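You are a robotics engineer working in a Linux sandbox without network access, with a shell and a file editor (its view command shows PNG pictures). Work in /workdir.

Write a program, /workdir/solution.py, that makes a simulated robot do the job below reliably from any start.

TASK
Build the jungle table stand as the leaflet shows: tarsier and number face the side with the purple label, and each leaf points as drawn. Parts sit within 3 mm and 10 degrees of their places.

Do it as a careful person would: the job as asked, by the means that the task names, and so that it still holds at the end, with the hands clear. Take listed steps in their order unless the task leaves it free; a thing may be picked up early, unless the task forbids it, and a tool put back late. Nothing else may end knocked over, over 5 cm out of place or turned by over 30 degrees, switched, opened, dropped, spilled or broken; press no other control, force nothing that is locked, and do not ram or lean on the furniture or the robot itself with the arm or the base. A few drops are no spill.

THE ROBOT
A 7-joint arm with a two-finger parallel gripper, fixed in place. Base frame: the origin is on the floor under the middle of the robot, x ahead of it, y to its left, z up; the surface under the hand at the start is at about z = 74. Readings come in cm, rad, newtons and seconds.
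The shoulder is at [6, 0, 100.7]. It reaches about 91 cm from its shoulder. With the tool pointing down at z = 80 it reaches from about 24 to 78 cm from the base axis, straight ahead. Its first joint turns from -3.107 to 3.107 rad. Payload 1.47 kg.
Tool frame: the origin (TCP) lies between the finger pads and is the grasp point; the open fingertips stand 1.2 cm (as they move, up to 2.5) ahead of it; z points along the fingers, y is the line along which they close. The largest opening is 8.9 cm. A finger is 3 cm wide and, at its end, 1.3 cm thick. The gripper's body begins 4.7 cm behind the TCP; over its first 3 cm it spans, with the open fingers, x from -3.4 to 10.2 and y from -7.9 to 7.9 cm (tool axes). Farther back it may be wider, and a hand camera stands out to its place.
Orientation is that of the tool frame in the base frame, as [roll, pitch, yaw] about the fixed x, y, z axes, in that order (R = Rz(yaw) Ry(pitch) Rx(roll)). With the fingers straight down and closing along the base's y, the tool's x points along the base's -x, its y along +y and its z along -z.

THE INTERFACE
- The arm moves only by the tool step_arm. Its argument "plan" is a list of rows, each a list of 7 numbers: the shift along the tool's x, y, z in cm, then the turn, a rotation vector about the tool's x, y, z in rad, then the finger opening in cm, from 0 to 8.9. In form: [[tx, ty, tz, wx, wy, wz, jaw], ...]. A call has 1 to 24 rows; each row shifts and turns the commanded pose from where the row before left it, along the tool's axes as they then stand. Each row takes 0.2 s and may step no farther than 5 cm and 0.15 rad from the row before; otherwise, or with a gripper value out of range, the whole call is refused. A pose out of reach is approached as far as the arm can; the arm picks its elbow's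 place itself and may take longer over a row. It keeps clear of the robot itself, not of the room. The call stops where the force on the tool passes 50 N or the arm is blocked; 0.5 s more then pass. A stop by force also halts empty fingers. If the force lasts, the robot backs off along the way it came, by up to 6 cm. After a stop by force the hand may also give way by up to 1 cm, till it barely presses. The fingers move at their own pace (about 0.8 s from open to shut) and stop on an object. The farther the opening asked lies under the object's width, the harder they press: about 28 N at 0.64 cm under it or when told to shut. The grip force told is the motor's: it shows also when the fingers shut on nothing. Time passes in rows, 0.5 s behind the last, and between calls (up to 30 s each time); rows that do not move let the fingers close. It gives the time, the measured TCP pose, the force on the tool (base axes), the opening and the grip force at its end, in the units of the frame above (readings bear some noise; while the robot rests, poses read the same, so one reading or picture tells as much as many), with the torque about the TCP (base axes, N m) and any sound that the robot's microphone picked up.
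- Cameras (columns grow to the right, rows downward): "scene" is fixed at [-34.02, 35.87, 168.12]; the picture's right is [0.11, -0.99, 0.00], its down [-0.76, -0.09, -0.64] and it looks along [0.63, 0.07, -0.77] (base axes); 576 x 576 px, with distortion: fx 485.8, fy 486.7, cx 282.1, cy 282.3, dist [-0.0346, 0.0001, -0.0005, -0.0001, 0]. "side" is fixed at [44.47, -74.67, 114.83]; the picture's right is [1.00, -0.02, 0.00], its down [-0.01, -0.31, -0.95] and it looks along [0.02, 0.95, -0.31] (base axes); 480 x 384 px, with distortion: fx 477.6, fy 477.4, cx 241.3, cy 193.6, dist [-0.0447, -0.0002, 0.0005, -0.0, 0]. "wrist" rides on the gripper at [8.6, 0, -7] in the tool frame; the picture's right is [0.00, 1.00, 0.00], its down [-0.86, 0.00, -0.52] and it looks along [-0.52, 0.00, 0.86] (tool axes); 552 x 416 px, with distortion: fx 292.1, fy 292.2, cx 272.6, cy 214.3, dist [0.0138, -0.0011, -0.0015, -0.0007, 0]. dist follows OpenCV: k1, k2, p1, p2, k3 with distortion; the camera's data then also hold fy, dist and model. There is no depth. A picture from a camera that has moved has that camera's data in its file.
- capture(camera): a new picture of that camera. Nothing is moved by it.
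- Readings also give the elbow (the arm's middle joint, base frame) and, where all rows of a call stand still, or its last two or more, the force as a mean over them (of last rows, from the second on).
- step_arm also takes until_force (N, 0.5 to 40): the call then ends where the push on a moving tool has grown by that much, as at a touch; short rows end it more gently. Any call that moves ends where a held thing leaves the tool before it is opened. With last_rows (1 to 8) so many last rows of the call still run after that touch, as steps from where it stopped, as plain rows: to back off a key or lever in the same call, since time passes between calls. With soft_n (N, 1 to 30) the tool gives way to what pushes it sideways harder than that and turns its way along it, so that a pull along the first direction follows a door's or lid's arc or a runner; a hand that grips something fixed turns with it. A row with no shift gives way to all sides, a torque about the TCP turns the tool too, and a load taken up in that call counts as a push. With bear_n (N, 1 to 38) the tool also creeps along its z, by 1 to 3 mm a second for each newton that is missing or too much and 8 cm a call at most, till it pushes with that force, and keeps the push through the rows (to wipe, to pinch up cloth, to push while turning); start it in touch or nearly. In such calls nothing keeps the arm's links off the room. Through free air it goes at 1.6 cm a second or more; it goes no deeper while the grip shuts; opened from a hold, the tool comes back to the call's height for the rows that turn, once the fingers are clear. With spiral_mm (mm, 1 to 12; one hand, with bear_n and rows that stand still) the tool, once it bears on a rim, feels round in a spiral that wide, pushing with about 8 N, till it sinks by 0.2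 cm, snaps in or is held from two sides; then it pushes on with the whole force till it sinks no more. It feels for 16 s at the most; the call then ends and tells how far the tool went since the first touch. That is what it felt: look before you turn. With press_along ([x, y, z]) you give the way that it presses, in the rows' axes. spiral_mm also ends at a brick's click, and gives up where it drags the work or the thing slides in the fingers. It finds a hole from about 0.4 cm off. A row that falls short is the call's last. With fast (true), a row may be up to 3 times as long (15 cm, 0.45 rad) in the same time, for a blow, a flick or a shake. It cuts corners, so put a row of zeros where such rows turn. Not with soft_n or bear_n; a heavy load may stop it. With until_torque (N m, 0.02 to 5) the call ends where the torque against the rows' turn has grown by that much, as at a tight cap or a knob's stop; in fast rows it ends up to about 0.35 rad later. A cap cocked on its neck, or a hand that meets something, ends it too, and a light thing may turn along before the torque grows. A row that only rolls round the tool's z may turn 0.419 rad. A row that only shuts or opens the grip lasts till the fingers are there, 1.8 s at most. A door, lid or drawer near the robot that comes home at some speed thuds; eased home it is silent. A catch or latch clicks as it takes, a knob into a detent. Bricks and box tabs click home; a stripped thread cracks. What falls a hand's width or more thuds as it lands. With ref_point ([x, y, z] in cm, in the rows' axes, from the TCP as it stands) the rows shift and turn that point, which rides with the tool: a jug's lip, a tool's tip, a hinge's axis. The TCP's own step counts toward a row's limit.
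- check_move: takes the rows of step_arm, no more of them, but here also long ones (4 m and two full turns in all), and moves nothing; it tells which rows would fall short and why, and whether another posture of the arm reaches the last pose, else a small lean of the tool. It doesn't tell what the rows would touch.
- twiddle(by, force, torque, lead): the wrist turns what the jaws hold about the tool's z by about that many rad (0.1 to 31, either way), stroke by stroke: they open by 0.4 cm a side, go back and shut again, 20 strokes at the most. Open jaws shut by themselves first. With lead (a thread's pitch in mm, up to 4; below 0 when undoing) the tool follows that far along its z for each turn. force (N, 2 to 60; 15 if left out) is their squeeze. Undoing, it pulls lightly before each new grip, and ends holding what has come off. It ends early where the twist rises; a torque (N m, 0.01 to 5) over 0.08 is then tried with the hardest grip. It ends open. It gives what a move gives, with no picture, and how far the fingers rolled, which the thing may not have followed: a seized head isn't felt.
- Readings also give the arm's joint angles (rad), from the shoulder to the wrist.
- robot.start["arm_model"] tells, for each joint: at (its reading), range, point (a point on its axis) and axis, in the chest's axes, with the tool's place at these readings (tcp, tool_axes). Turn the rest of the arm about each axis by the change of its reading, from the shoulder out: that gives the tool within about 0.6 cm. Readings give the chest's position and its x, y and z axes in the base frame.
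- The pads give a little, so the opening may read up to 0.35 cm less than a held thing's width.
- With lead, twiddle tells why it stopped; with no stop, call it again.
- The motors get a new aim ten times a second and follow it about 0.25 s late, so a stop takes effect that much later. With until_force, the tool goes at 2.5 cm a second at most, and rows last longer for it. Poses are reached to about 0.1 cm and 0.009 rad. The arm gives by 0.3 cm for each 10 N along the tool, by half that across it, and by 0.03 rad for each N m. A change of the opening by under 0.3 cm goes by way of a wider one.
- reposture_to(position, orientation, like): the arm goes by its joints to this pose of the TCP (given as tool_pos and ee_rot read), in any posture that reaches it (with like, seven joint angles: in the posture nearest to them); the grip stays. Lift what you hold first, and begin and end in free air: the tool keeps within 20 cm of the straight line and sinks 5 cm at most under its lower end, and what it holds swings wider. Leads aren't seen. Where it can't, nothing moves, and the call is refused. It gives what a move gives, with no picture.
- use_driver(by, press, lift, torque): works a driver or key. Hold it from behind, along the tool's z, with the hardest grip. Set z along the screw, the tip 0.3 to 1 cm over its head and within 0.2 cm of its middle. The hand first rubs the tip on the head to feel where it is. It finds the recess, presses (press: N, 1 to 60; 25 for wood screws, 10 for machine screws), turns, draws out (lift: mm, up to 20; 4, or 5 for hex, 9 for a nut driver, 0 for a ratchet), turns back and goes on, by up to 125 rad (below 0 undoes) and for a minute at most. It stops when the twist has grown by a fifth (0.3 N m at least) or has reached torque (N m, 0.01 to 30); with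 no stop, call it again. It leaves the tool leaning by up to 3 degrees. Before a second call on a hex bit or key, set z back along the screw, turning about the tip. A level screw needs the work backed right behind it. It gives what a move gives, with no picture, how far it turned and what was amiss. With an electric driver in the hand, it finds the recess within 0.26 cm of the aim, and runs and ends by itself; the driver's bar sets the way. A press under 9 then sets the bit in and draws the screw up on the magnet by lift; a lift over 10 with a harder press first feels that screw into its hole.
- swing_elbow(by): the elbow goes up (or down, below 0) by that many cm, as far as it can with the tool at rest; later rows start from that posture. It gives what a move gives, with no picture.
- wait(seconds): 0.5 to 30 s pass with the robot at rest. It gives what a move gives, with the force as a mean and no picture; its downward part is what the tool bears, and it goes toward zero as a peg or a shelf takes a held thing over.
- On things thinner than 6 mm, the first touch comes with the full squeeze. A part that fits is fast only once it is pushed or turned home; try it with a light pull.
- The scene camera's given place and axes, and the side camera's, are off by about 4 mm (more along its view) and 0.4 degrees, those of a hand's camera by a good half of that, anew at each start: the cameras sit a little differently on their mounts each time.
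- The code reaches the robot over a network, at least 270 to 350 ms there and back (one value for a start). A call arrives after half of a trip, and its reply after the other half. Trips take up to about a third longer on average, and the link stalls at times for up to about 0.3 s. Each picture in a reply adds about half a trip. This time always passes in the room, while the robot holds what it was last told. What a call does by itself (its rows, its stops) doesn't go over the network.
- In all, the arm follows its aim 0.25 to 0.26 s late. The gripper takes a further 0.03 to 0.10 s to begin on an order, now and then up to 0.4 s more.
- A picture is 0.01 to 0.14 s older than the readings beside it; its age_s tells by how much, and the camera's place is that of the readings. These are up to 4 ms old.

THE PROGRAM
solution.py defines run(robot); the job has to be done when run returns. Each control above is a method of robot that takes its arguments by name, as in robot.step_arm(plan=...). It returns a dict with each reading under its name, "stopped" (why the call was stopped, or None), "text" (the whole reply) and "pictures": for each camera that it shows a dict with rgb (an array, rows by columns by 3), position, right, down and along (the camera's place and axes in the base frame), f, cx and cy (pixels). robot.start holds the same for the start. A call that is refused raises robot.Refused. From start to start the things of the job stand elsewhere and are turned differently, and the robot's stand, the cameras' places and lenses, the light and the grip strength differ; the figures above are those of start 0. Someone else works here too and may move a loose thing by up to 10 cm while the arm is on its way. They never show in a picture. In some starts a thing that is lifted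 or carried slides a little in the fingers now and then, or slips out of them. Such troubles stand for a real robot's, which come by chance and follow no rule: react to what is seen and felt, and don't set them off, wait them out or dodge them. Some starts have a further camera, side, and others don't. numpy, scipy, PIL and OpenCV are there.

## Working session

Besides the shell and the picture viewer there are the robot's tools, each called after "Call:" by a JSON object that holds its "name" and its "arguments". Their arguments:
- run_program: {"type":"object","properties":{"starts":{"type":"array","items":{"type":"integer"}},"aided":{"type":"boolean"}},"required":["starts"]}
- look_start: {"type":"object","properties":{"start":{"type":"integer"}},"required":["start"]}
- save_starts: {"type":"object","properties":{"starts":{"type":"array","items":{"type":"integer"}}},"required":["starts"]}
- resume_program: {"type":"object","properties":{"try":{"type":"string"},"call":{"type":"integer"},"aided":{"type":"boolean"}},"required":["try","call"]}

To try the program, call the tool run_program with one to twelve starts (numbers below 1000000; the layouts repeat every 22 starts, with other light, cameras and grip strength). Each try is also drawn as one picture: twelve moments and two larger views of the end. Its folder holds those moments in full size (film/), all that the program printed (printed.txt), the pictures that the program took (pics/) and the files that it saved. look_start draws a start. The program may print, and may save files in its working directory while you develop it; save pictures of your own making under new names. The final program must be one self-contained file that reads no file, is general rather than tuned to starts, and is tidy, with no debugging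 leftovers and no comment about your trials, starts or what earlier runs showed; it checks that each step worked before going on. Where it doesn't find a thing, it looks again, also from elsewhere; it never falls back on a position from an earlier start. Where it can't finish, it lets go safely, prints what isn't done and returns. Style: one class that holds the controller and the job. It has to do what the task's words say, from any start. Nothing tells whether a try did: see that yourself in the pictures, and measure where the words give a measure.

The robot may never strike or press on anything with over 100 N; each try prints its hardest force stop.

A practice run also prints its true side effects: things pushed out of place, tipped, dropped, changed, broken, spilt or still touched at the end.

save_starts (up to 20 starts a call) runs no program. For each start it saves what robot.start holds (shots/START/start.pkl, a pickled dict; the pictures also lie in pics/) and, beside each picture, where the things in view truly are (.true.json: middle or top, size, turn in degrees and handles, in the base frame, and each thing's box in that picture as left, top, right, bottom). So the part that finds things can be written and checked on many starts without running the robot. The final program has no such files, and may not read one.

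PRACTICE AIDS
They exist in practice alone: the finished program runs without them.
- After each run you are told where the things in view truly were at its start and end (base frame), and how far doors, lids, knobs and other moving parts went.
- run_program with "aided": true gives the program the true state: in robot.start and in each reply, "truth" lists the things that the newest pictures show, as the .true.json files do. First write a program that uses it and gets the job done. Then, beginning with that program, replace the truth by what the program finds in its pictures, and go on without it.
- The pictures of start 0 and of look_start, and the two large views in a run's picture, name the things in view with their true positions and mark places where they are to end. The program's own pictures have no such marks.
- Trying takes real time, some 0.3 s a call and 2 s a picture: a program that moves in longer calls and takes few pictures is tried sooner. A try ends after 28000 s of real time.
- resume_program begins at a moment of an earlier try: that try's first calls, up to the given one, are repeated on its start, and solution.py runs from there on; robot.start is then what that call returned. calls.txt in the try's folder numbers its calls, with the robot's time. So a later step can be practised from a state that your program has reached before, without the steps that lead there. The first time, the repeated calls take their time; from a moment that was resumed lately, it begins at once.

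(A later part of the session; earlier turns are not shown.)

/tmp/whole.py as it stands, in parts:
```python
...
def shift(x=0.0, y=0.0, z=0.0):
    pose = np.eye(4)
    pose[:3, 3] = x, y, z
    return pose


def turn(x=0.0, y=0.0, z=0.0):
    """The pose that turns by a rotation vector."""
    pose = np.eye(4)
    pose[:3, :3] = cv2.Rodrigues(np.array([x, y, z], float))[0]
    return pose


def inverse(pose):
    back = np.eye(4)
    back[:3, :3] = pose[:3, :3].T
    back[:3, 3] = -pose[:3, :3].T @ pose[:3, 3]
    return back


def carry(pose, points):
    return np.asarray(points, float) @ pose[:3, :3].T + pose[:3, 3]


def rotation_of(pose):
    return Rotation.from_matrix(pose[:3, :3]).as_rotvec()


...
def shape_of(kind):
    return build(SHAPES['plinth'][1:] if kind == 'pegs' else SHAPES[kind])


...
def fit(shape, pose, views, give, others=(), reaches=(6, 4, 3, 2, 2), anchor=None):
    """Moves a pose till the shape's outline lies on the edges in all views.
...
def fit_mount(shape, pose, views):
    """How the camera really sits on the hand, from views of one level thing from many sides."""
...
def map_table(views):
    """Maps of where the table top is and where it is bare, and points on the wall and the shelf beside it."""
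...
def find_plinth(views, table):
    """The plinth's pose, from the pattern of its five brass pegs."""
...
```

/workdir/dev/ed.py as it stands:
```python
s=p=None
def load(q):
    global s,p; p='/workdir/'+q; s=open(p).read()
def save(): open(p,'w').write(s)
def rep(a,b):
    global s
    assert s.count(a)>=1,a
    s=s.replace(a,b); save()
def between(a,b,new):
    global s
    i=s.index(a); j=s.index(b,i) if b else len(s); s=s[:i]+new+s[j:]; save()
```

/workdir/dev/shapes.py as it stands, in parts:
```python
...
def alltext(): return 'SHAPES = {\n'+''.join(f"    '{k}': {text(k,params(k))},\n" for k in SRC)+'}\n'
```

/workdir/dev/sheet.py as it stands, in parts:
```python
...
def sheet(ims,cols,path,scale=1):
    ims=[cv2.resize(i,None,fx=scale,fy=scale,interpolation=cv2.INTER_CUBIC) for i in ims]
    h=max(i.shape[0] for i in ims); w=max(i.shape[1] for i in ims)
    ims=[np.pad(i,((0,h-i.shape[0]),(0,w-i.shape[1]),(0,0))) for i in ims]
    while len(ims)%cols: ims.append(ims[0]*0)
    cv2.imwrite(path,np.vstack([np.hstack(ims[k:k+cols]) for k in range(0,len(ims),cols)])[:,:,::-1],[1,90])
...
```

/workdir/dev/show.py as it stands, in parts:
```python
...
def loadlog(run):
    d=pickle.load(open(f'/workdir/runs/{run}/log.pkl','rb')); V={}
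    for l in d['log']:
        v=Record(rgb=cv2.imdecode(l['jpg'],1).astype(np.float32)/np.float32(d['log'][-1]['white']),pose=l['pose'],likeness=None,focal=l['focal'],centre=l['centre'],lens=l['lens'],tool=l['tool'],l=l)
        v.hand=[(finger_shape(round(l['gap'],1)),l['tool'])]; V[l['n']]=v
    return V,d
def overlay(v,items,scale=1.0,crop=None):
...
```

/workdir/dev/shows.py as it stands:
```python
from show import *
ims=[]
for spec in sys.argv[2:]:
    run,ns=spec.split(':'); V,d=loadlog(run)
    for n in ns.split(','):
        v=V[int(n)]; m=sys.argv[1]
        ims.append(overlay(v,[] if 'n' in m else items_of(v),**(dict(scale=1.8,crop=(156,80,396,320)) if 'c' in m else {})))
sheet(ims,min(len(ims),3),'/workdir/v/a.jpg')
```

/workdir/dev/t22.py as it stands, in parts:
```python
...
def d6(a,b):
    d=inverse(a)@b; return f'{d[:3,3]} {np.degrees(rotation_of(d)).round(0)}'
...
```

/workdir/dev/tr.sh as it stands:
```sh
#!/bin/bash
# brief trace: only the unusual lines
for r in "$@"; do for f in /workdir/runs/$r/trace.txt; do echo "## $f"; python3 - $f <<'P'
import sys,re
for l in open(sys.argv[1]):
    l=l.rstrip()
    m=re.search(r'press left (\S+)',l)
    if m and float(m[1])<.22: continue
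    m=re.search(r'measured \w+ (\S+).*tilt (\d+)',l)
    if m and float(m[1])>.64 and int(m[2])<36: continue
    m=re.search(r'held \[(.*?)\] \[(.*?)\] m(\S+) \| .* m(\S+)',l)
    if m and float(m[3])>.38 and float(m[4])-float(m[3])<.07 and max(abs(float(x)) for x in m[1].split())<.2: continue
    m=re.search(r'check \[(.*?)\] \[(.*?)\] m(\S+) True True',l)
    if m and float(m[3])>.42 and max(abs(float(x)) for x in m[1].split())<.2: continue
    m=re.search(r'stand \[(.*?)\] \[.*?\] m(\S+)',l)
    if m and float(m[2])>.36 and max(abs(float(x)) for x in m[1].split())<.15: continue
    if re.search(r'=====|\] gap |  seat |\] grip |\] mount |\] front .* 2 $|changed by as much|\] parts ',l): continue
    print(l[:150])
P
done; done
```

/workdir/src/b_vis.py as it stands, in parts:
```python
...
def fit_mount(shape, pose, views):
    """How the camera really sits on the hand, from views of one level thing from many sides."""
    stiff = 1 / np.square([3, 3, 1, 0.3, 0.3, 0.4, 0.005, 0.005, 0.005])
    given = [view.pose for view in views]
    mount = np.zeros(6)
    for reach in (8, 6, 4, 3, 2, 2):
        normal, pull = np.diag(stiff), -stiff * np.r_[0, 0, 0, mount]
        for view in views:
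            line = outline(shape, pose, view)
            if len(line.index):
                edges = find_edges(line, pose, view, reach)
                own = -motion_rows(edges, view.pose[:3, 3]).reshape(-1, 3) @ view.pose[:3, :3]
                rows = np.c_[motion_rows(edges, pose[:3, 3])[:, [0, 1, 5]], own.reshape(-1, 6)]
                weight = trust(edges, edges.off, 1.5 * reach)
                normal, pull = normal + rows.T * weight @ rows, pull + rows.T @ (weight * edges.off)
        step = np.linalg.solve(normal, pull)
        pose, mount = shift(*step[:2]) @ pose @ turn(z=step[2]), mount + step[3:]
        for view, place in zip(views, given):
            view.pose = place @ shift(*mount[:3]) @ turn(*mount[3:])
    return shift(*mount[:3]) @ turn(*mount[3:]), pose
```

View /workdir/v/a.jpg

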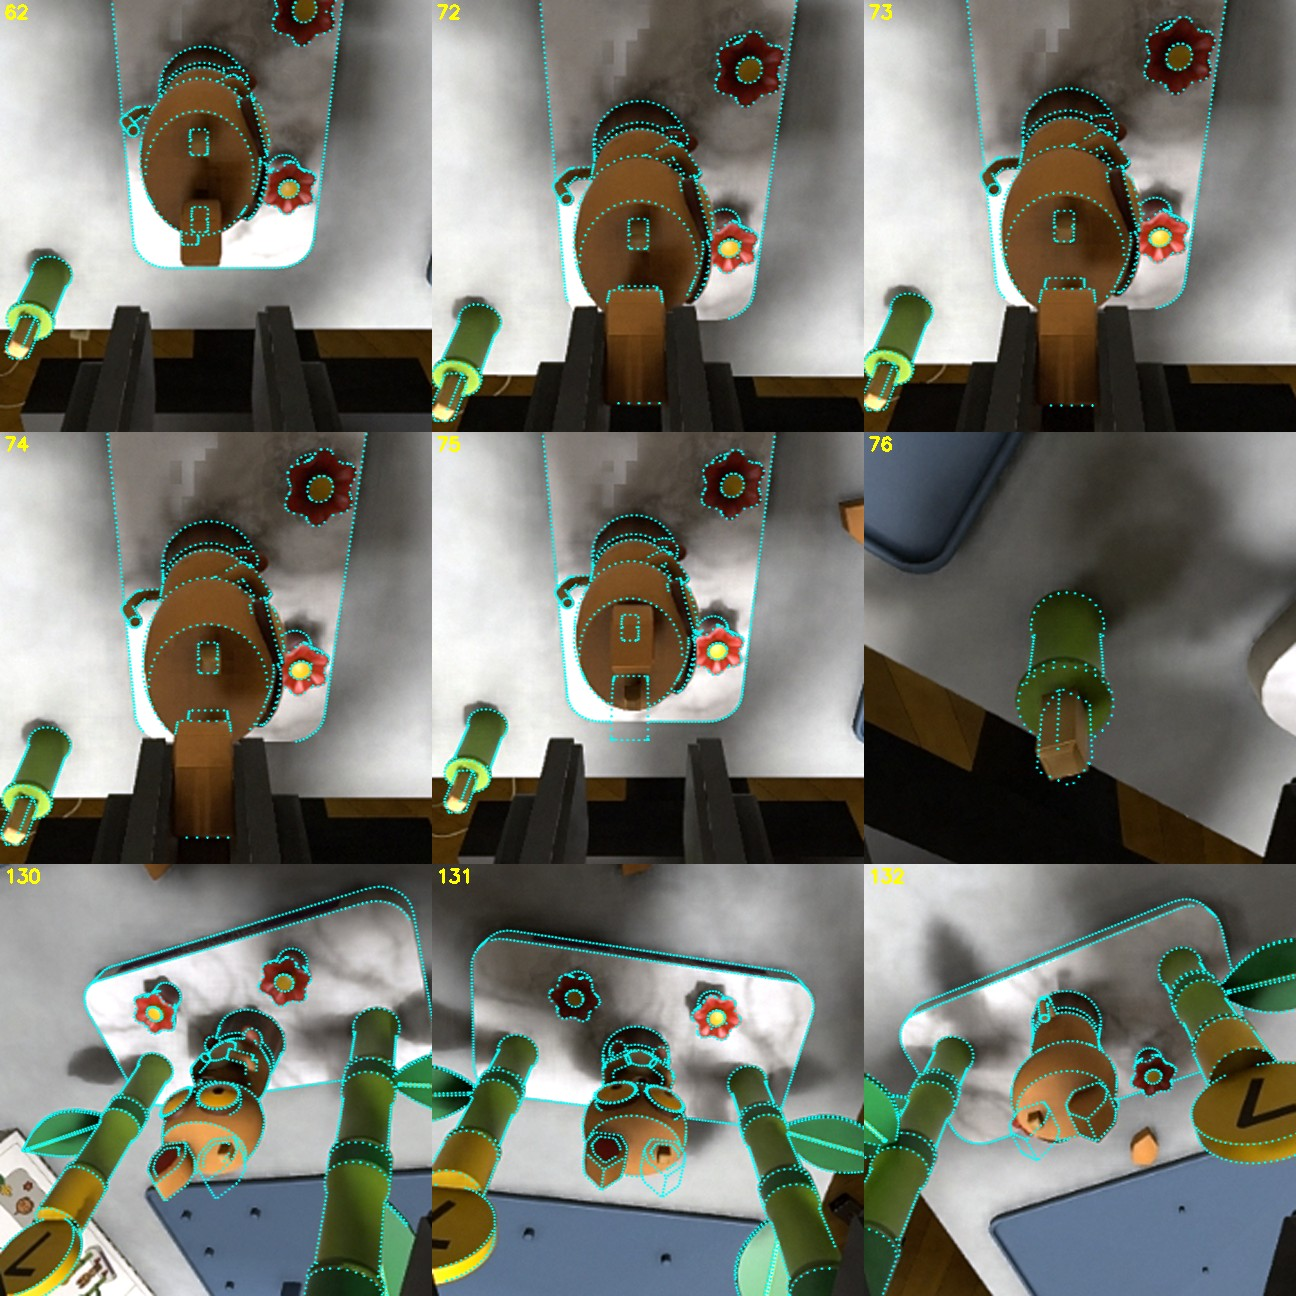

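```bash
cd /workdir && dev/tr.sh 028_start126 028_start130 028_start112 028_start115 028_start138 2>&1 | cut -c1-140 | head -230
```

```text
## /workdir/runs/028_start126/trace.txt
[229s p33] press left 1.19 [0.01 0.04] [-0.7  0.   1.1]
[236s p34] press left 1.15 [ 0.13 -0.08] [-0.5 -0.3  0. ]
[255s p38] new cane 0.87 [39.36 13.54 74.04] tilt 0
[282s p40] press left 1.20 [0.07 0.13] [ 1.3 -0.3  1. ]
[283s p41] held [-0.01 -0.01  0.  ] [-0.1  0.3  0.2] m0.37 | [-0.29 -0.01  0.11] [-0.   7.8 -0.1] m0.68 gap 2.78
[289s p41] press left 1.27 [0.01 0.03] [-0.9 -0.3  0.2]
[360s p50] aside head 5.5 0
[384s p51] set down [ 34.05 -33.87  74.  ] tilt 0
[390s p52] held [ 0.04 -0.07  0.02] [-0.2 -0.1 -0.4] m0.38 | [ 0.04 -0.08  0.03] [-0.1 -0.2 -0.1] m0.39 gap 5.28
[450s p59] front 0.51 2
[473s p61] held [-0.    0.01  0.  ] [-0.   0.1  0.1] m0.13 | [ 0.39 -0.02  0.18] [-0. -9.  0.] m0.34 gap 1.31
[473s p61] !! left ear the ear sits badly in the fingers
[476s p61] set down [ 39.98 -39.01  74.  ] tilt 0
[486s p62] held [-0.    0.02  0.01] [-0.   0.5  0. ] m0.54 | [-0.07  0.02  0.08] [-0.   1.6 -0. ] m0.75 gap 1.31
[503s p64] front 0.46 2
[503s p64] aside ear 7.4 0
[537s p65] set down [ 50.01 -33.99  74.  ] tilt 0
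[541s p66] held [ 0.07 -0.02  0.  ] [-0.1 -0.5 -0.1] m0.65 | [ 0.16 -0.03  0.11] [-0.  -1.4 -0. ] m0.78 gap 1.29
[560s p68] front 0.69 2
[582s p70] held [ 0.06 -0.03  0.  ] [-0.  -0.4 -0.2] m0.59 | [ 0.1  -0.03  0.03] [-0.  -1.5 -0. ] m0.68 gap 1.26
[606s p73] front 0.78 2
[629s p75] held [-0.1   0.03 -0.  ] [-0.  -0.2  0.1] m0.63 | [-0.18  0.03  0.1 ] [-0.   1.7  0. ] m0.75 gap 1.33
[637s p76] check [-0.01 -0.    0.2 ] [0.1 0.7 0.4] m0.67 True True
[738s p88] aside leaf inf 0
[760s p89] !! left leaf the fingers did not close on the leaf as they should
[785s p93] aside leaf inf 0
[809s p94] set down [ 45.74 -35.23  74.  ] tilt 0
[888s p102] aside leaf 5.3 0
[924s p103] set down [37.73 20.01 74.  ] tilt 0
[1084s p121] measured leaf 0.57 [ 45.98 -35.19  74.53] yaw 5 tilt 22 loose 4 clutter 1158
[1275s p142] inspected True m0.57
[1280s p142] END 17 cpu 181 wall 1798 {'reposture_to': 3, 'step_arm': 1161, 'capture': 285, 'swing_elbow': 41}
## /workdir/runs/028_start130/trace.txt
[250s p36] aside flower 6.3 0
[280s p37] set down [ 61. -15.  74.] tilt 0
[424s p55] front 0.65 2
[452s p57] held [-0.18 -0.   -0.01] [-0.  -0.3  0.2] m0.27 | [-0.08  0.   -0.13] [-0.  -0.4  0. ] m0.32 gap 1.27
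[458s p57] press left 1.21 [-0.07  0.  ] [-0.6 -0.1  0.6]
[459s p58] held [-0.01 -0.   -0.  ] [ 0.  -0.1 -0. ] m0.28 | [-0.03 -0.    0.07] [-0.  -1.8  0. ] m0.29 gap 1.27
[465s p58] press left 1.21 [ 0.12 -0.03] [-1.  -0.4  0.8]
[466s p59] held [-0.  0. -0.] [ 0.  -0.2 -0. ] m0.27 | [ 0.04  0.   -0.02] [-0.  -0.7  0. ] m0.28 gap 1.27
[471s p59] press left 1.21 [0.06 0.05] [ 0.4 -0.2  0.8]
[472s p60] held [ 0.01 -0.   -0.  ] [-0.  -0.1  0. ] m0.28 | [ 0.04  0.   -0.02] [-0.  -0.6  0. ] m0.29 gap 1.27
[478s p60] press left 1.19 [0.04 0.  ] [-0.8  1.1  1.2]
[480s p61] held [ 0.01 -0.   -0.  ] [-0.  -0.1  0.1] m0.28 | [ 0.02  0.   -0.01] [-0.  -0.3  0. ] m0.31 gap 1.27
[485s p61] press left 0.29 [-0.06  0.17] [-1.  -0.3  0. ]
[488s p62] check [-0.01  0.03  0.27] [-0.4  0.2 -0.8] m0.49 True True
[506s p64] front 0.70 2
[506s p64] aside ear 5.2 0
[543s p65] set down [ 0.98 46.   74.  ] tilt 0
[551s p66] held [-0.01 -0.    0.  ] [-0.  -0.1 -0.1] m0.42 | [ 0.06  0.01 -0.03] [ 0.  -6.8 -0.1] m0.71 gap 1.32
[571s p68] front 0.66 2
[571s p68] new cane 0.86 [10.9  35.22 73.99] tilt 0
[594s p70] held [ 0.24  0.03 -0.01] [-0.   0.3  0. ] m0.41 | [-0.06 -0.05 -0.48] [ 0.  -4.1  0. ] m0.39 gap 1.32
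[600s p70] press left 1.10 [ 0.11 -0.02] [-0.7 -1.1  0.1]
[606s p71] press left 1.19 [0.07 0.  ] [0.6 0.4 1.3]
[612s p72] press left 1.16 [0.03 0.08] [ 0.7  0.1 -0.5]
[619s p73] press left 1.20 [-0.21  0.05] [-0.4 -0.5  0.2]
[625s p74] press left 1.30 [ 0.16 -0.08] [ 0.5  0.3 -0.2]
[627s p75] held [ 0.12 -0.01 -0.  ] [-0.   0.2 -0.1] m0.25 | [-0.07 -0.08 -0.28] [ 0.   0.2 -0. ] m0.42 gap 1.28
[627s p75] !! right ear the ear sits badly in the fingers
[629s p75] set down [ 61.01 -13.98  74.  ] tilt 0
[663s p78] front 0.45 2
[682s p80] held [-0.04  0.05  0.  ] [-0.  -0.2  0.1] m0.49 | [ 0.1  -0.06  0.15] [ 0.  -1.3 -0. ] m0.63 gap 1.33
[688s p80] press left 1.06 [0.24 0.  ] [-0.9 -0.3  1.2]
[695s p81] press left 0.97 [0.01 0.06] [ 0.7 -0.4  0. ]
[744s p87] press left 1.29 [0.03 0.22] [-1.  -0.6  0.3]
[790s p93] press left 1.23 [0.11 0.05] [-0.5  0.7 -0.7]
[909s p105] !! middle left cane the arm fell short of its goal by 0.6 cm (out of its range) [ 0.93  0.81 -0.4   1.33  0.42  0.73  0.81] [63.
[954s p109] press left 1.19 [-0.08  0.2 ] [-0.1  0.4  0. ]
[1018s p118] aside leaf 8.6 0
[1040s p119] set down [59.8  38.26 74.  ] tilt 0
[1143s p129] press left 0.26 [0.15 0.13] [0.2 0.2 0.4]
[1218s p139] held [-0.   -0.03 -0.  ] [0.1 0.2 0.4] m0.06 | [0.56 0.54 0.66] [ 7.2 -7.3 -0. ] m0.12 gap 3.01
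[1218s p139] !! crown the crown sits badly in the fingers
[1220s p139] set down [55. 39. 74.] tilt 0
[1226s p140] held [-0.08  0.05  0.  ] [ 0. -0.  0.] m0.06 | [0.46 0.59 0.45] [ 7.6 -7.7 -0. ] m0.11 gap 3.01
[1263s p144] held [-0.06  0.08  0.03] [-0.1 -0.5  0.3] m0.47 | [ 0.04 -0.01  0.25] [ 0.  -0.3  0. ] m0.57 gap 3.62
[1297s p148] inspected True m0.52
[1303s p148] END 17 cpu 180 wall 1904 {'reposture_to': 6, 'step_arm': 1277, 'capture': 294, 'swing_elbow': 35}
## /workdir/runs/028_start112/trace.txt
[225s p32] !! left flower the fingers did not close on the flower as they should
[424s p56] front 0.60 2
[450s p58] held [ 0.06 -0.    0.01] [-0.   0.4  0.1] m0.37 | [-0.05  0.01  0.09] [-0.   1.1  0. ] m0.44 gap 1.32
[458s p59] check [-0.02  0.    0.27] [ 0.1 -0.1  0.8] m0.73 True True
[474s p61] front 0.59 2
[474s p61] measured ear 0.64 [ 65.84 -49.28  74.03] yaw -79 tilt 1 loose 11 clutter 0
[498s p63] held [-0.04 -0.01  0.01] [-0.   0.   0.1] m0.72 | [-0.2  -0.01  0.17] [ 0.  -3.3  0. ] m0.84 gap 1.31
[506s p64] check [-0.06  0.05  0.26] [-0.5  0.9 -0.8] m0.63 True True
[607s p76] aside leaf inf 0
[631s p77] set down [ 59.5  -45.43  74.72] tilt 32
[666s p80] aside leaf 10.7 0
[695s p81] set down [ 68.85 -18.87  74.  ] tilt 0
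[913s p104] aside leaf 6.3 0
[946s p105] set down [ 52.6  -47.22  74.  ] tilt 0
[1000s p109] STOP stopped in row 12: the held thing left the tool; the commanded pose is [1.4 2.3 0.2] [59.16, -27.79, 96.28]
[1000s p109] SOUND ['heard: thud']
[1000s p109] !! back leaf the leaf has left the fingers
[1014s p111] new leaf 0.76 [ 54.77 -42.55  75.39] tilt 94
[1023s p113] measured leaf 0.88 [ 54.71 -42.53  75.41] yaw 27 tilt 93 loose 4 clutter 591
[1023s p113] aside leaf inf 0
[1046s p114] set down [ 59.09 -44.89  75.2 ] tilt 63
[1071s p117] aside leaf 5.6 0
[1284s p138] inspected True m0.56
[1289s p138] END 17 cpu 175 wall 1846 {'reposture_to': 3, 'step_arm': 1207, 'capture': 285, 'swing_elbow': 43}
## /workdir/runs/028_start115/trace.txt
[207s p32] !! left flower the fingers did not close on the flower as they should
[313s p46] measured body 0.56 [83.18  8.42 74.04] yaw 63 tilt 1 loose 14 clutter 88
[313s p46] aside body 3.9 0
[333s p47] set down [ 62.31 -11.48  74.  ] tilt 0
[336s p48] held [-0.01 -0.08 -0.  ] [-0.6  0.9 -0.9] m0.17 | [-0.12  0.17  0.12] [4.6 2.7 0.1] m0.19 gap 4.3
[439s p60] front 0.80 2
[462s p62] held [-0.05 -0.   -0.  ] [-0.   0.   0.1] m0.32 | [-0.01  0.07 -0.12] [-0.   2.1 -0. ] m0.41 gap 1.28
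[486s p65] front 0.67 2
[486s p65] aside ear 7.3 0
[526s p66] set down [20.02 30.99 74.  ] tilt 0
[532s p67] held [-0.06 -0.02  0.01] [ 0.   0.6 -0.1] m0.69 | [-0.15 -0.03  0.09] [ 0.   1.2 -0. ] m0.76 gap 1.29
[550s p69] front 0.40 2
[619s p76] press left 1.23 [0.1 0.1] [0.5 0.1 0.5]
[678s p85] measured leaf 0.57 [27.92 57.93 75.03] yaw -56 tilt 21 loose 8 clutter 518
[678s p85] aside leaf 8.7 0
[709s p86] set down [64.27 31.19 74.  ] tilt 0
[780s p94] aside leaf 6.6 0
[812s p95] set down [ 58.84 -11.15  74.01] tilt 0
[846s p98] aside leaf inf 0
[882s p99] set down [57.06 43.   74.54] tilt 22
[887s p100] held [-0.07  0.02 -0.02] [-0.3  0.3  0. ] m0.15 | [-0.03  0.01  0.13] [ 0.2  1.8 -5.7] m0.53 gap 2.68
[1048s p119] held [-0.01 -0.01  0.  ] [0.2 0.7 0.5] m0.21 | [ 0.03 -0.01  0.07] [0.2 1.  6.7] m0.58 gap 2.68
[1089s p124] held [ 0.01  0.13 -0.  ] [-0.1  0.1  0. ] m0.56 | [-0.   -0.09 -0.52] [ 1.4 -0.  -0. ] m0.66 gap 1.0
[1096s p124] press left 0.33 [0.11 0.08] [0.4 0.5 2.3]
[1213s p138] inspected True m0.51
[1218s p138] END 17 cpu 195 wall 1766 {'reposture_to': 3, 'step_arm': 1112, 'capture': 273, 'swing_elbow': 41}
## /workdir/runs/028_start138/trace.txt
[116s p24] !! survey the plinth is not where it was
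[275s p50] measured stump 0.64 [78.07 -2.89 74.04] yaw 63 tilt 0 loose 17 clutter 288
[340s p57] press left 1.12 [0.03 0.1 ] [-0.4 -0.2  0.4]
[384s p63] press left 1.07 [0.01 0.13] [0.7 1.  0.4]
[386s p64] held [-0.04 -0.07  0.01] [-1.3  0.7  0.1] m0.67 | [-0.02 -0.03  0.09] [-2.5  1.5  0. ] m0.75 gap 2.74
[444s p72] aside head inf 0
[474s p73] set down [66.   -1.86 74.  ] tilt 0
[534s p81] front 0.64 2
[557s p83] held [0.03 0.   0.  ] [-0.   0.4  0.1] m0.38 | [ 0.18 -0.01 -0.31] [-0.   5.6  0. ] m0.53 gap 1.29
[563s p83] press left 0.61 [0.03 0.17] [-0.3  0.2  1.5]
[589s p87] front 0.68 2
[589s p87] aside ear inf 0
[629s p88] set down [38.01 15.99 74.  ] tilt 0
[633s p89] held [-0.03 -0.37  0.03] [ 0.2 -0.2 -0.7] m0.58 | [ 0.02 -0.11  0.19] [-2.3  0.1  0.1] m0.75 gap 2.09
[650s p91] front 0.46 2
[676s p93] press left 0.94 [0.06 0.11] [0.8 0.5 2.6]
[683s p94] press left 0.81 [-0.07  0.03] [ 0.  -0.8  1.5]
[690s p95] press left 0.95 [ 0.08 -0.13] [-0.3 -0.5  0.2]
[696s p96] press left 0.94 [0.01 0.15] [ 0.5 -0.2  0.7]
[703s p97] press left 0.93 [-0.02 -0.14] [ 0.9 -1.1  0.8]
[710s p98] press left 0.89 [-0.01  0.04] [0.4 0.  0.2]
[813s p112] aside leaf 7.1 0
[840s p113] set down [57.84 -9.15 74.  ] tilt 0
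[1244s p157] inspected True m0.57
[1249s p157] END 17 cpu 157 wall 1775 {'reposture_to': 6, 'step_arm': 1158, 'capture': 315, 'swing_elbow': 49}
```

```bash
cd /workdir/dev; grep -h -E '\] grip' ../runs/028_start{130,138,126}/trace.txt | grep 'w1.25' | cut -c1-120; python3 - <<'E'
import shapes
t=shapes.alltext(); i=t.index("'ear'"); print(t[i-5:i+600])
i=t.index("'head'"); print(t[i-5:i+900])
E
python3 shows.py c 028_start130:57,61,70,74 028_start138:93,98 028_start126:61,70,75
```

```text
[424s p55] grip w1.25 cost 1.58 [-0.   -0.    3.55] pitch 0 q [ 0.04 -0.31  0.39  2.71  0.17  0.73 -1.65]
[571s p68] grip w1.25 cost 1.73 [0.55 0.   3.55] pitch 0 q [ 0.8   0.29  0.9   2.17 -0.32  0.81  0.23]
[663s p78] grip w1.25 cost 1.94 [ 1.1 -0.   3.3] pitch 0 q [-0.28  0.48  0.05  1.74 -0.03  0.92  0.03]
[534s p81] grip w1.25 cost 1.30 [-0.  -0.   3.3] pitch 0 q [ 0.13  0.56  0.33  1.65 -0.21  0.98 -0.89]
[650s p91] grip w1.25 cost 6.61 [ 0.55 -0.    3.3 ] pitch 0 q [ 0.38 -0.13  0.09  2.57  0.02  0.7  -0.01]
[450s p59] grip w1.25 cost 1.54 [-0.   -0.    3.55] pitch 0 q [-0.41  0.63  0.59  1.63 -0.4   1.   -1.3 ]
[560s p68] grip w1.25 cost 1.23 [0.  0.  3.3] pitch 0 q [-0.5   0.46 -0.18  1.79  0.1   0.91 -0.06]
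[606s p73] grip w1.25 cost 1.69 [ 0.55 -0.    3.3 ] pitch 0 q [-0.7   0.33 -0.13  1.98  0.06  0.84 -1.07]

    'ear': [
        ('fur', slab([(0.65, 0), (1.03, 1.0), (0.88, 1.9), (0, 2.95)], -0.62, 0.62)),
        ('red', slab([(0.4, 0.39), (0.7, 1.11), (0.55, 1.84), (0, 2.5)], -0.62 - 0.04, 0))],
    'leaf': [
        ('leaf', lathe((1.35, 0), (1.35, 1.18))),
        ('leaf', blade((1.0, 0.48), (7.86, 2.66), 3.69, 0.23, 0.9, 0.98)),
        ('vein', rod((1.56, 0, 0.84), (7.36, 0, 2.71), 0.07)),
        ('hole', box(-0.52, 0.52, -0.52, 0.52, 1.18 - 0.02, 1.18 + 0.005))],
    'crown': [
        ('leaf', lathe((1.33, 0), (1.33, 2.85))),
        *around(4, ('sprout', blade((0.47, 3.07), (2.35, 6.12), 1.9,

    'head': [
        ('fur', lathe((1.68, 0), (2.4, 0.61), (2.76, 1.4), (2.84, 2.12), (2.74, 3.05), (2.37, 4.0), oval=0.8)),
        *mirrored(('wood', peg(0.57, 4.0, 4.9, 0.08, 1.45, 0.0)),
                  ('dark', rod((1.15, -1.69, 2.38), (1.3, -2.16, 2.38), 1.13)),
                  ('iris', rod((1.3, -2.16, 2.38), (1.3 + 0.06, -2.16 - 0.2, 2.38), 1.05, 0.65)))],
    'ear': [
        ('fur', slab([(0.65, 0), (1.03, 1.0), (0.88, 1.9), (0, 2.95)], -0.62, 0.62)),
        ('red', slab([(0.4, 0.39), (0.7, 1.11), (0.55, 1.84), (0, 2.5)], -0.62 - 0.04, 0))],
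    'leaf': [
        ('leaf', lathe((1.35, 0), (1.35, 1.18))),
        ('leaf', blade((1.0, 0.48), (7.86, 2.66), 3.69, 0.23, 0.9, 0.98)),
        ('vein', rod((1.56, 0, 0.84), (7.36, 0, 2.71), 0.07)),
        ('hole', box(-0.52, 0.52, -0.52, 0.52, 1.18 - 0.02, 1.18 + 0.005))],
    'crown': [
        ('leaf', lathe((1.33, 0), (1.33, 2.85)
```

View /workdir/v/a.jpg

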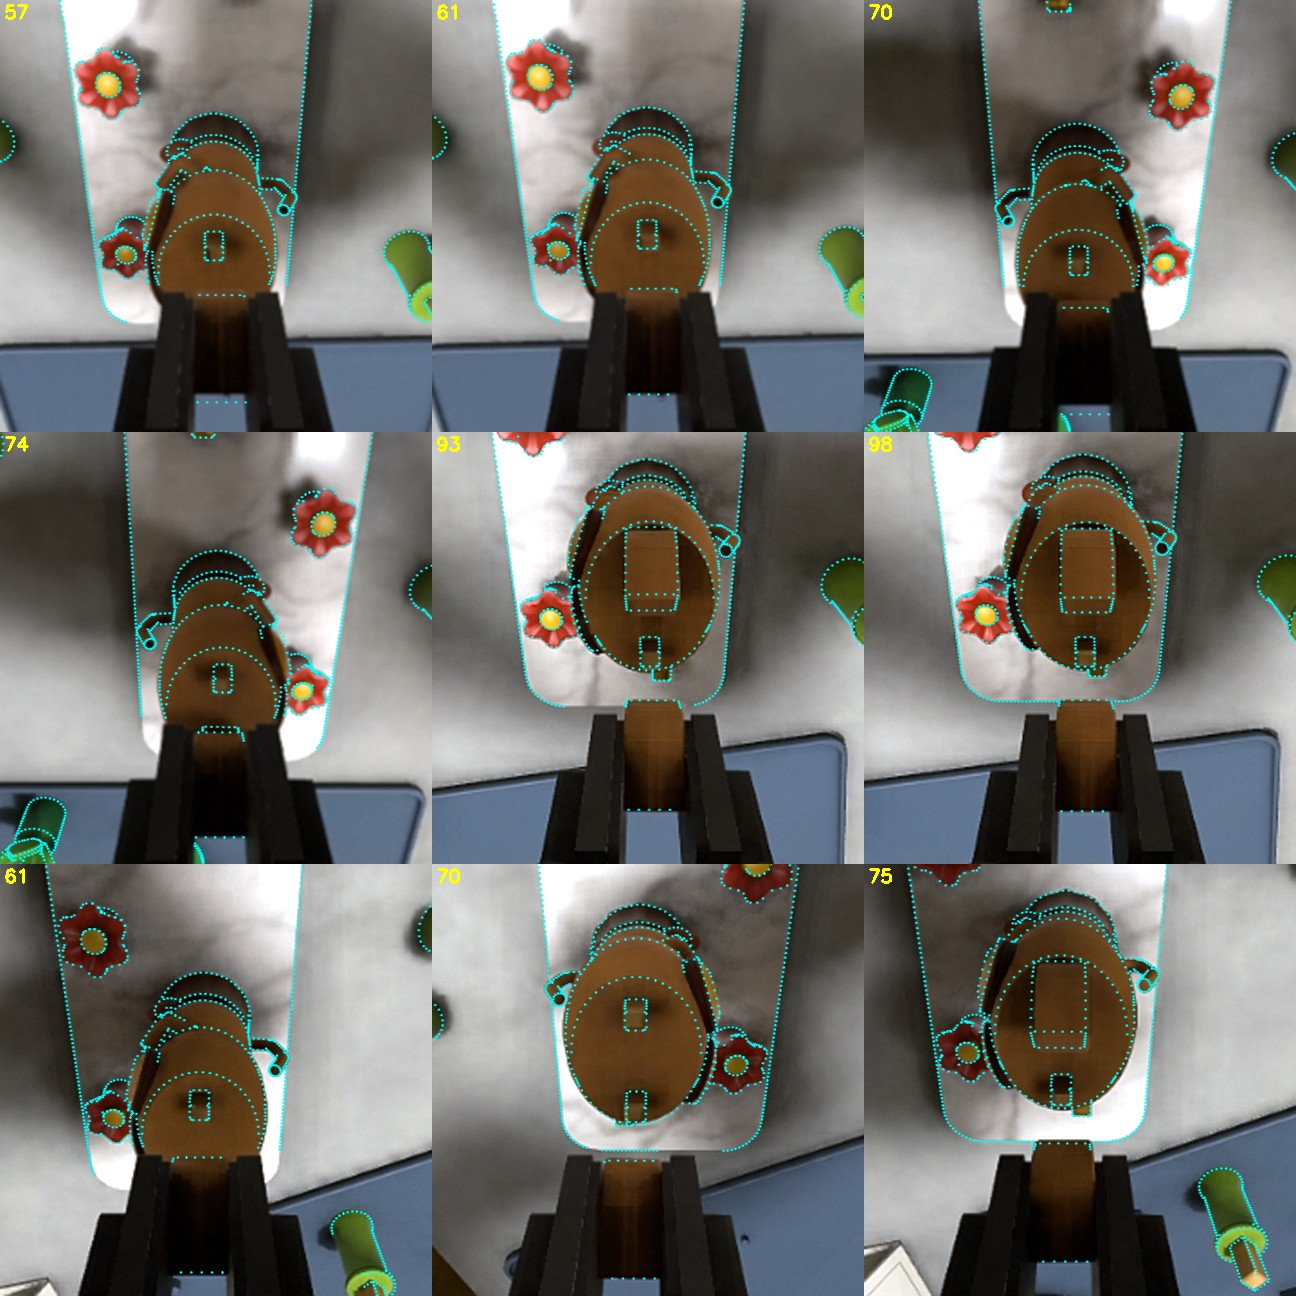

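```bash
cd /workdir/dev; grep -A5 '===== crown' ../runs/028_start130/trace.txt | cut -c1-140|head -6; grep -B4 '!!' ../runs/028_start{112,115,126}/trace.txt -h | cut -c1-140; python3 shows.py f 028_start130:136,138,139 028_start138:20,22,24
```

```text
[1188s p135] ===== crown call 540
[1201s p137] measured crown 0.85 [38.75 49.05 74.52] yaw 45 tilt 0 loose 1 clutter 1202
[1201s p137] grip w3.70 cost 0.13 [-0.    0.    6.21] pitch 0 q [ 0.82  0.55  0.22  1.58 -0.13  1.03 -0.43]
[1212s p138] gap 3.61 28.1
[1218s p139] held [-0.   -0.03 -0.  ] [0.1 0.2 0.4] m0.06 | [0.56 0.54 0.66] [ 7.2 -7.3 -0. ] m0.12 gap 3.01
[1218s p139] !! crown the crown sits badly in the fingers
[196s p29] ===== left flower call 81
[207s p31] measured flower 0.85 [ 50.49 -24.35  74.52] yaw 24 tilt 0 loose 16 clutter 117
[207s p31] grip w2.80 cost 0.68 [0.27 0.48 3.67] pitch 0 q [-0.39  0.26 -0.09  2.06  0.03  0.81 -1.56]
[224s p32] gap 0.01 22.6
[225s p32] !! left flower the fingers did not close on the flower as they should
--
[979s p108] grip w2.70 cost 6.57 [-0.87  0.32  2.75] pitch 10 q [-0.79  0.85  0.1   1.14 -0.08  1.16 -0.48]
[995s p109] gap 2.7 28.0
[1000s p109] STOP stopped in row 12: the held thing left the tool; the commanded pose is [1.4 2.3 0.2] [59.16, -27.79, 96.28]
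[1000s p109] SOUND ['heard: thud']
[1000s p109] !! back leaf the leaf has left the fingers
--
[181s p29] ===== left flower call 81
[194s p31] measured flower 0.78 [25.1  29.37 73.96] yaw -5 tilt 0 loose 16 clutter 167
[194s p31] grip w2.80 cost 0.21 [-0.    0.    3.67] pitch 0 q [ 1.02 -0.15 -0.03  2.49 -0.    0.81  0.  ]
[206s p32] gap 0.0 22.8
[207s p32] !! left flower the fingers did not close on the flower as they should
--
[450s p59] measured ear 0.85 [65.78  2.38 74.02] yaw 138 tilt 1 loose 12 clutter 281
[450s p59] grip w1.25 cost 1.54 [-0.   -0.    3.55] pitch 0 q [-0.41  0.63  0.59  1.63 -0.4   1.   -1.3 ]
[466s p60] gap 1.31 28.1
[473s p61] held [-0.    0.01  0.  ] [-0.   0.1  0.1] m0.13 | [ 0.39 -0.02  0.18] [-0. -9.  0.] m0.34 gap 1.31
[473s p61] !! left ear the ear sits badly in the fingers
--
[738s p88] measured leaf 0.72 [60.19 39.14 75.01] yaw -36 tilt 19 loose 8 clutter 900
[738s p88] aside leaf inf 0
[738s p88] grip w2.69 cost 8.26 [-0.93 -0.98  2.96] pitch 49 q [ 0.53  0.96  0.09  0.94 -0.08  1.24  0.03]
[759s p89] gap 0.0 22.3
[760s p89] !! left leaf the fingers did not close on the leaf as they should
```

View /workdir/v/a.jpg

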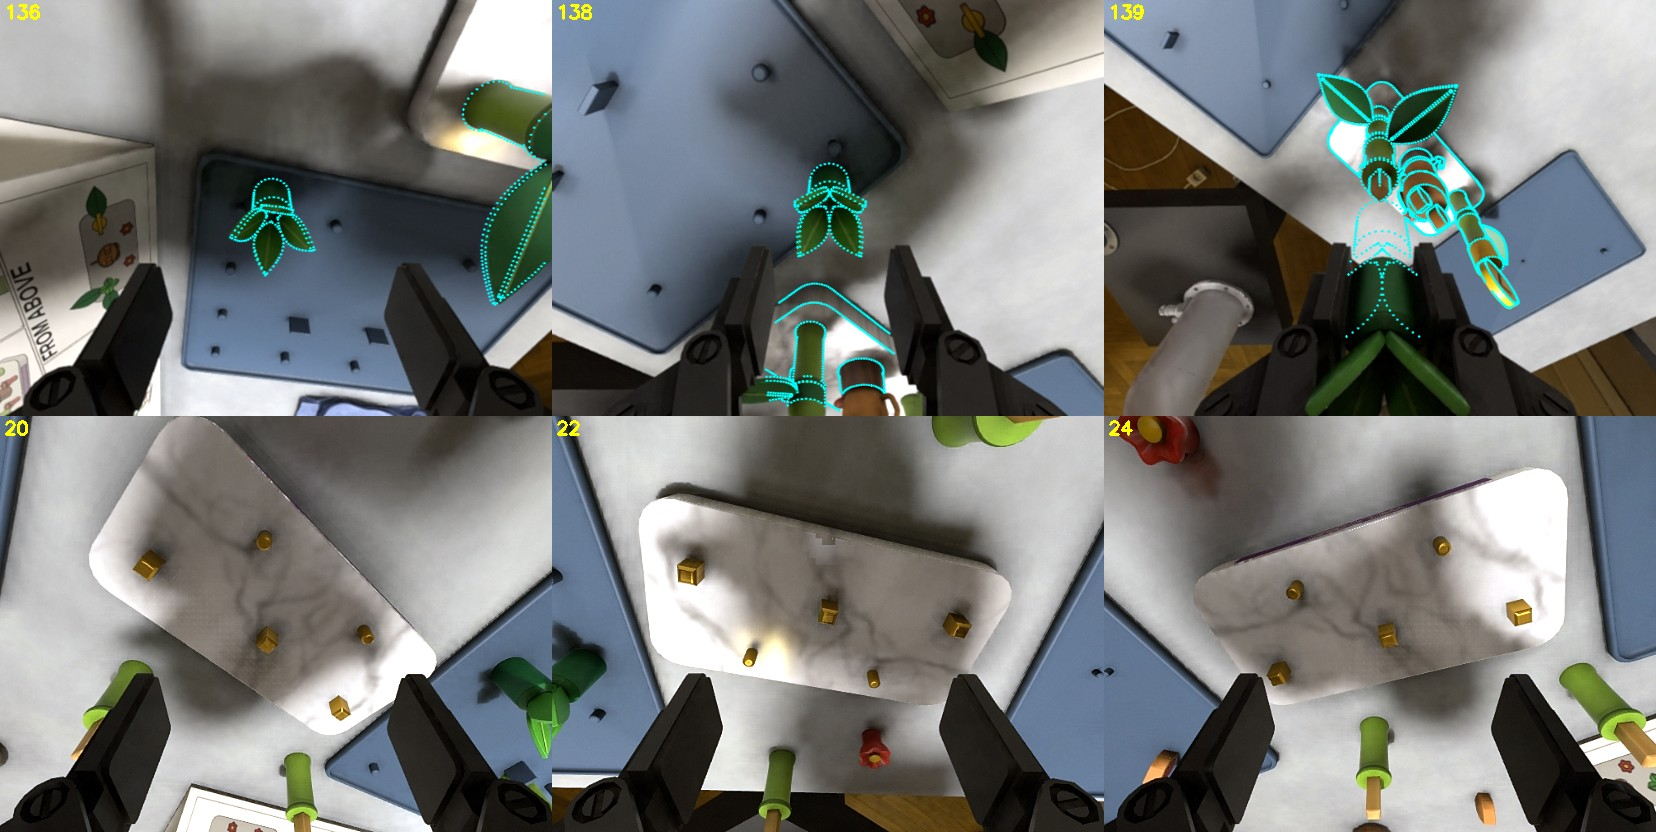

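```bash
cd /workdir/dev; cat > t32.py <<'E'
from t22 import *
for run in sys.argv[1:]:
    V,d=loadlog(run); views=[V[n] for n in range(1,12)]; t=map_table(views); p=find_plinth(views,t)
    first=[n for n in V if V[n].l['things']][0]; close=[V[n] for n in range(20,25)]
    mount,q=fit_mount(shape_of('plinth'),p,close); r=fit(shape_of('plinth'),q,close,[0.1,0.1,0.03,0.002,0.002,0.01])
    tp=V[first].l['things'][0][1]
    print(run,first,'start',d6(tp,p),'end',d6(tp,q),'mount',d6(V[first].l['mount'],mount),f'm{r.match:.2f}', np.degrees(rotation_of(mount)))
    if len(sys.argv)==2: sheet([overlay(v,[(shape_of('plinth'),q)]) for v in close],3,'/workdir/v/a.jpg')
    del V,d
E
OMP_NUM_THREADS=1 python3 t32.py 028_start138;  OMP_NUM_THREADS=1 python3 t32.py 028_start{124,125,126,127,128,129,130,131,112,115}; head -4 ../runs/028_start138/trace.txt | cut -c1-200
```

```text
028_start138 49 start [0.11 0.45 0.  ] [ 0.  0. -0.] end [0.04 0.14 0.  ] [0. 0. 0.] mount [ 0.17 -0.01 -0.05] [ 0. -0. -0.] m0.24 [ 0.3  -0.25 -0.2 ]
028_start124 25 start [-0.1   0.14  0.  ] [0. 0. 0.] end [0. 0. 0.] [0. 0. 0.] mount [0. 0. 0.] [0. 0. 0.] m0.44 [ 0.02 -0.02 -0.01]
028_start125 25 start [-0.03 -0.05  0.  ] [ 0.  0. -0.] end [0. 0. 0.] [0. 0. 0.] mount [0. 0. 0.] [0. 0. 0.] m0.48 [ 0.08  0.04 -0.15]
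028_start126 25 start [0.2  0.27 0.  ] [0. 0. 0.] end [0. 0. 0.] [0. 0. 0.] mount [0. 0. 0.] [0. 0. 0.] m0.48 [ 0.25 -0.07 -0.12]
028_start127 25 start [-0.25  0.12  0.  ] [ 0.  0. -0.] end [0. 0. 0.] [0. 0. 0.] mount [0. 0. 0.] [0. 0. 0.] m0.45 [ 0.01  0.06 -0.01]
028_start128 25 start [ 0.08 -0.26  0.  ] [0. 0. 0.] end [0. 0. 0.] [0. 0. 0.] mount [0. 0. 0.] [0. 0. 0.] m0.44 [ 0.24 -0.21  0.06]
028_start129 25 start [ 0.09 -0.02  0.  ] [0. 0. 0.] end [0. 0. 0.] [0. 0. 0.] mount [0. 0. 0.] [0. 0. 0.] m0.42 [-0.05  0.1  -0.16]
028_start130 25 start [0.21 0.09 0.  ] [ 0.  0. -0.] end [0. 0. 0.] [0. 0. 0.] mount [0. 0. 0.] [0. 0. 0.] m0.47 [ 0.01 -0.02  0.05]
028_start131 25 start [-0.35 -0.06  0.  ] [ 0.  0. -0.] end [0. 0. 0.] [0. 0. 0.] mount [0. 0. 0.] [0. 0. 0.] m0.42 [-0.17  0.3  -0.12]
028_start112 25 start [ 0.07 -0.07  0.  ] [ 0.  0. -0.] end [0. 0. 0.] [0. 0. 0.] mount [0. 0. 0.] [0. 0. 0.] m0.43 [ 0.13  0.14 -0.23]
028_start115 25 start [ 0.11 -0.08  0.  ] [ 0.  0. -0.] end [0. 0. 0.] [0. 0. 0.] mount [0. 0. 0.] [0. 0. 0.] m0.40 [ 0.21 -0.08  0.07]
[116s p24] !! survey the plinth is not where it was
[238s p48] mount [-0.24  0.39 -0.12] [-0.   0.  -0.1] plinth [38.87 36.26 74.  ] -55.0
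[238s p48] parts stump0.94@78,-3 leaf0.91@11,74 sign0.91@78,26 leaf0.90@10,56 ear0.88@58,54 ear0.88@60,22 cane0.88@51,40 leaf0.87@4,51 body0.86@61,7 head0.85@70,45 crown0.85@22,45 cane0.83@40,53 cane0
[238s p48] ===== stump call 121
```

View /workdir/v/a.jpg

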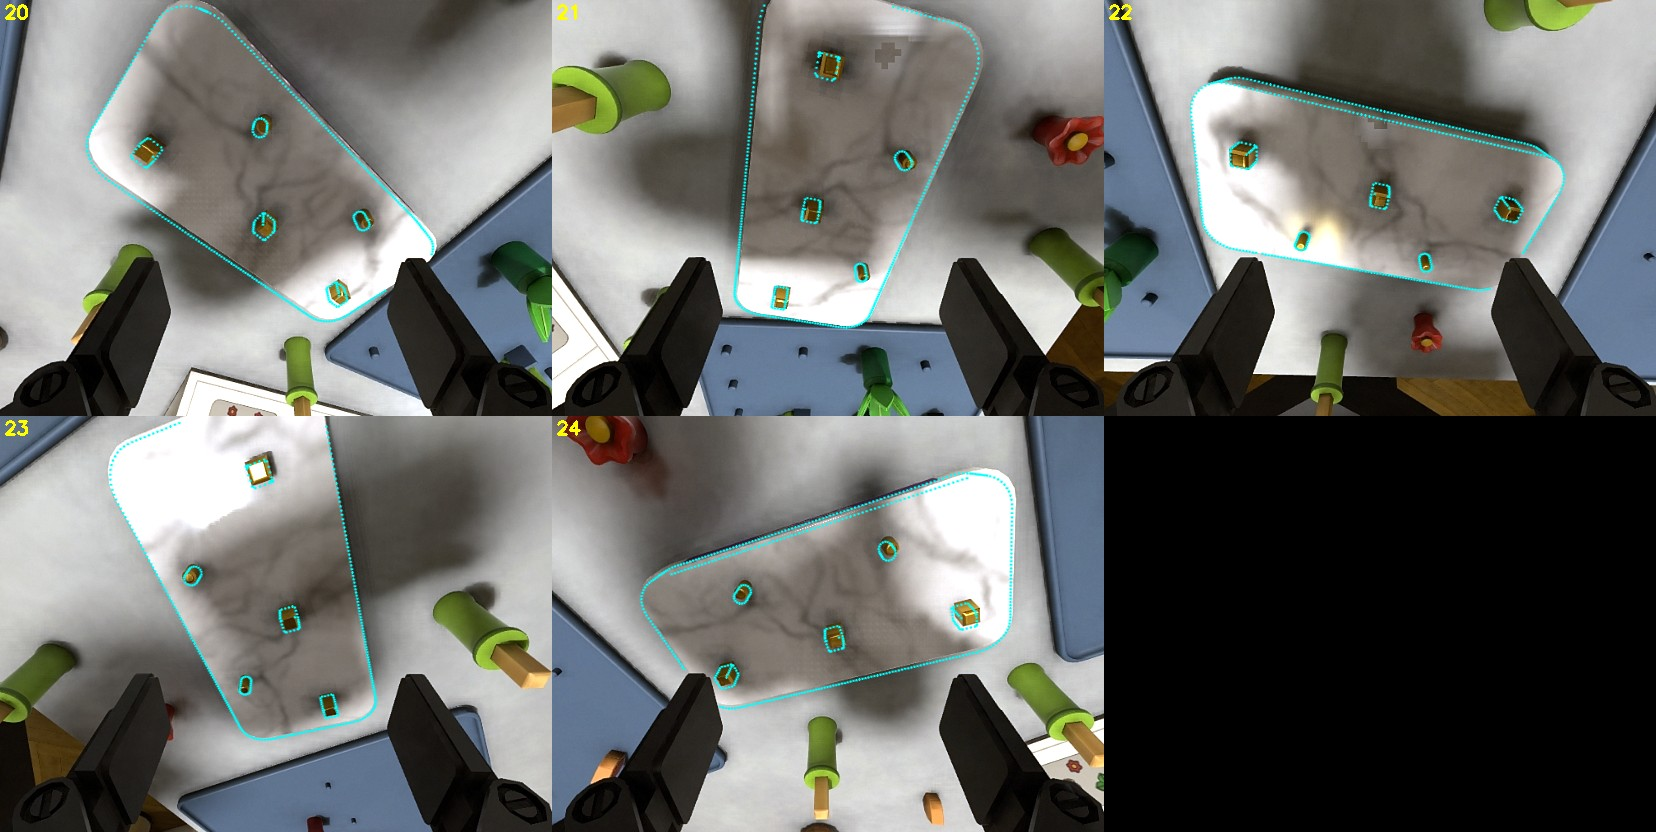

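```bash
cd /workdir/dev; python3 - <<'E'
from ed import *
load('src/b_vis.py')
rep("    for reach in (8, 6, 4, 3, 2, 2):\n        normal, pull","    for reach in (18, 16, 14, 12, 10, 8, 8, 6, 6, 5, 4, 4, 3, 3, 2, 2):\n        normal, pull")
E
cat > t33.py <<'E'
from t22 import *
rng=np.random.default_rng(0)
for run in sys.argv[1:]:
    V,d=loadlog(run); first=[n for n in V if V[n].l['things']][0]; close=[V[n] for n in range(20,25)]; tp=V[first].l['things'][0][1]; out=[]
    for k in range(5):
        e=shift(*rng.normal(0,.2,3))@turn(*rng.normal(0,.003,3)) if k else np.eye(4); p=shift(*rng.normal(0,.35,2))@tp@turn(z=rng.normal(0,.015))
        for v in close: v.pose=v.l['pose']@e
        mount,q=fit_mount(shape_of('plinth'),p,close); r=fit(shape_of('plinth'),q,close,[0.1,0.1,0.03,0.002,0.002,0.01])
        pt=carry(inverse(V[first].l['mount'])@e@mount,[0,0,16])-[0,0,16]
        out.append(f'{np.linalg.norm(pt[:2]):.2f}/{pt[2]:.2f} m{r.match:.2f}')
    print(run[4:],' | '.join(out)); del V,d
E
OMP_NUM_THREADS=1 python3 t33.py 028_start{138,124,125,126,127,128,129,130,131,112,115}
```

```text
start138 0.01/0.01 m0.45 | 0.01/0.01 m0.45 | 0.01/0.01 m0.45 | 0.01/0.01 m0.44 | 0.01/0.01 m0.44
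start124 0.00/0.00 m0.44 | 0.00/0.00 m0.44 | 0.00/0.00 m0.44 | 0.00/0.00 m0.44 | 0.00/0.00 m0.44
start125 0.00/0.00 m0.48 | 0.00/0.00 m0.48 | 0.00/0.00 m0.48 | 0.00/0.00 m0.48 | 0.00/0.00 m0.48
start126 0.00/0.00 m0.48 | 0.00/0.00 m0.48 | 0.00/-0.00 m0.48 | 0.00/0.00 m0.48 | 0.00/0.00 m0.48
start127 0.00/0.00 m0.45 | 0.00/0.00 m0.45 | 0.00/0.00 m0.45 | 0.00/0.00 m0.45 | 0.00/-0.00 m0.45
start128 0.00/0.00 m0.44 | 0.00/-0.00 m0.44 | 0.01/0.00 m0.44 | 0.00/0.00 m0.44 | 0.00/0.00 m0.44
start129 0.00/0.00 m0.42 | 0.00/0.00 m0.42 | 0.00/0.00 m0.42 | 0.00/0.00 m0.42 | 0.00/0.00 m0.42
start130 0.00/0.00 m0.47 | 0.00/0.00 m0.47 | 0.00/0.00 m0.47 | 0.00/0.00 m0.47 | 0.00/0.00 m0.47
start131 0.00/-0.00 m0.42 | 0.00/0.00 m0.42 | 0.00/0.00 m0.42 | 0.00/-0.00 m0.42 | 0.00/-0.00 m0.42
start112 0.00/0.00 m0.43 | 0.00/-0.00 m0.43 | 0.00/0.00 m0.43 | 0.00/0.00 m0.43 | 0.00/0.00 m0.43
start115 0.00/-0.00 m0.40 | 0.00/-0.00 m0.40 | 0.00/-0.00 m0.40 | 0.00/-0.00 m0.40 | 0.01/0.00 m0.40
```

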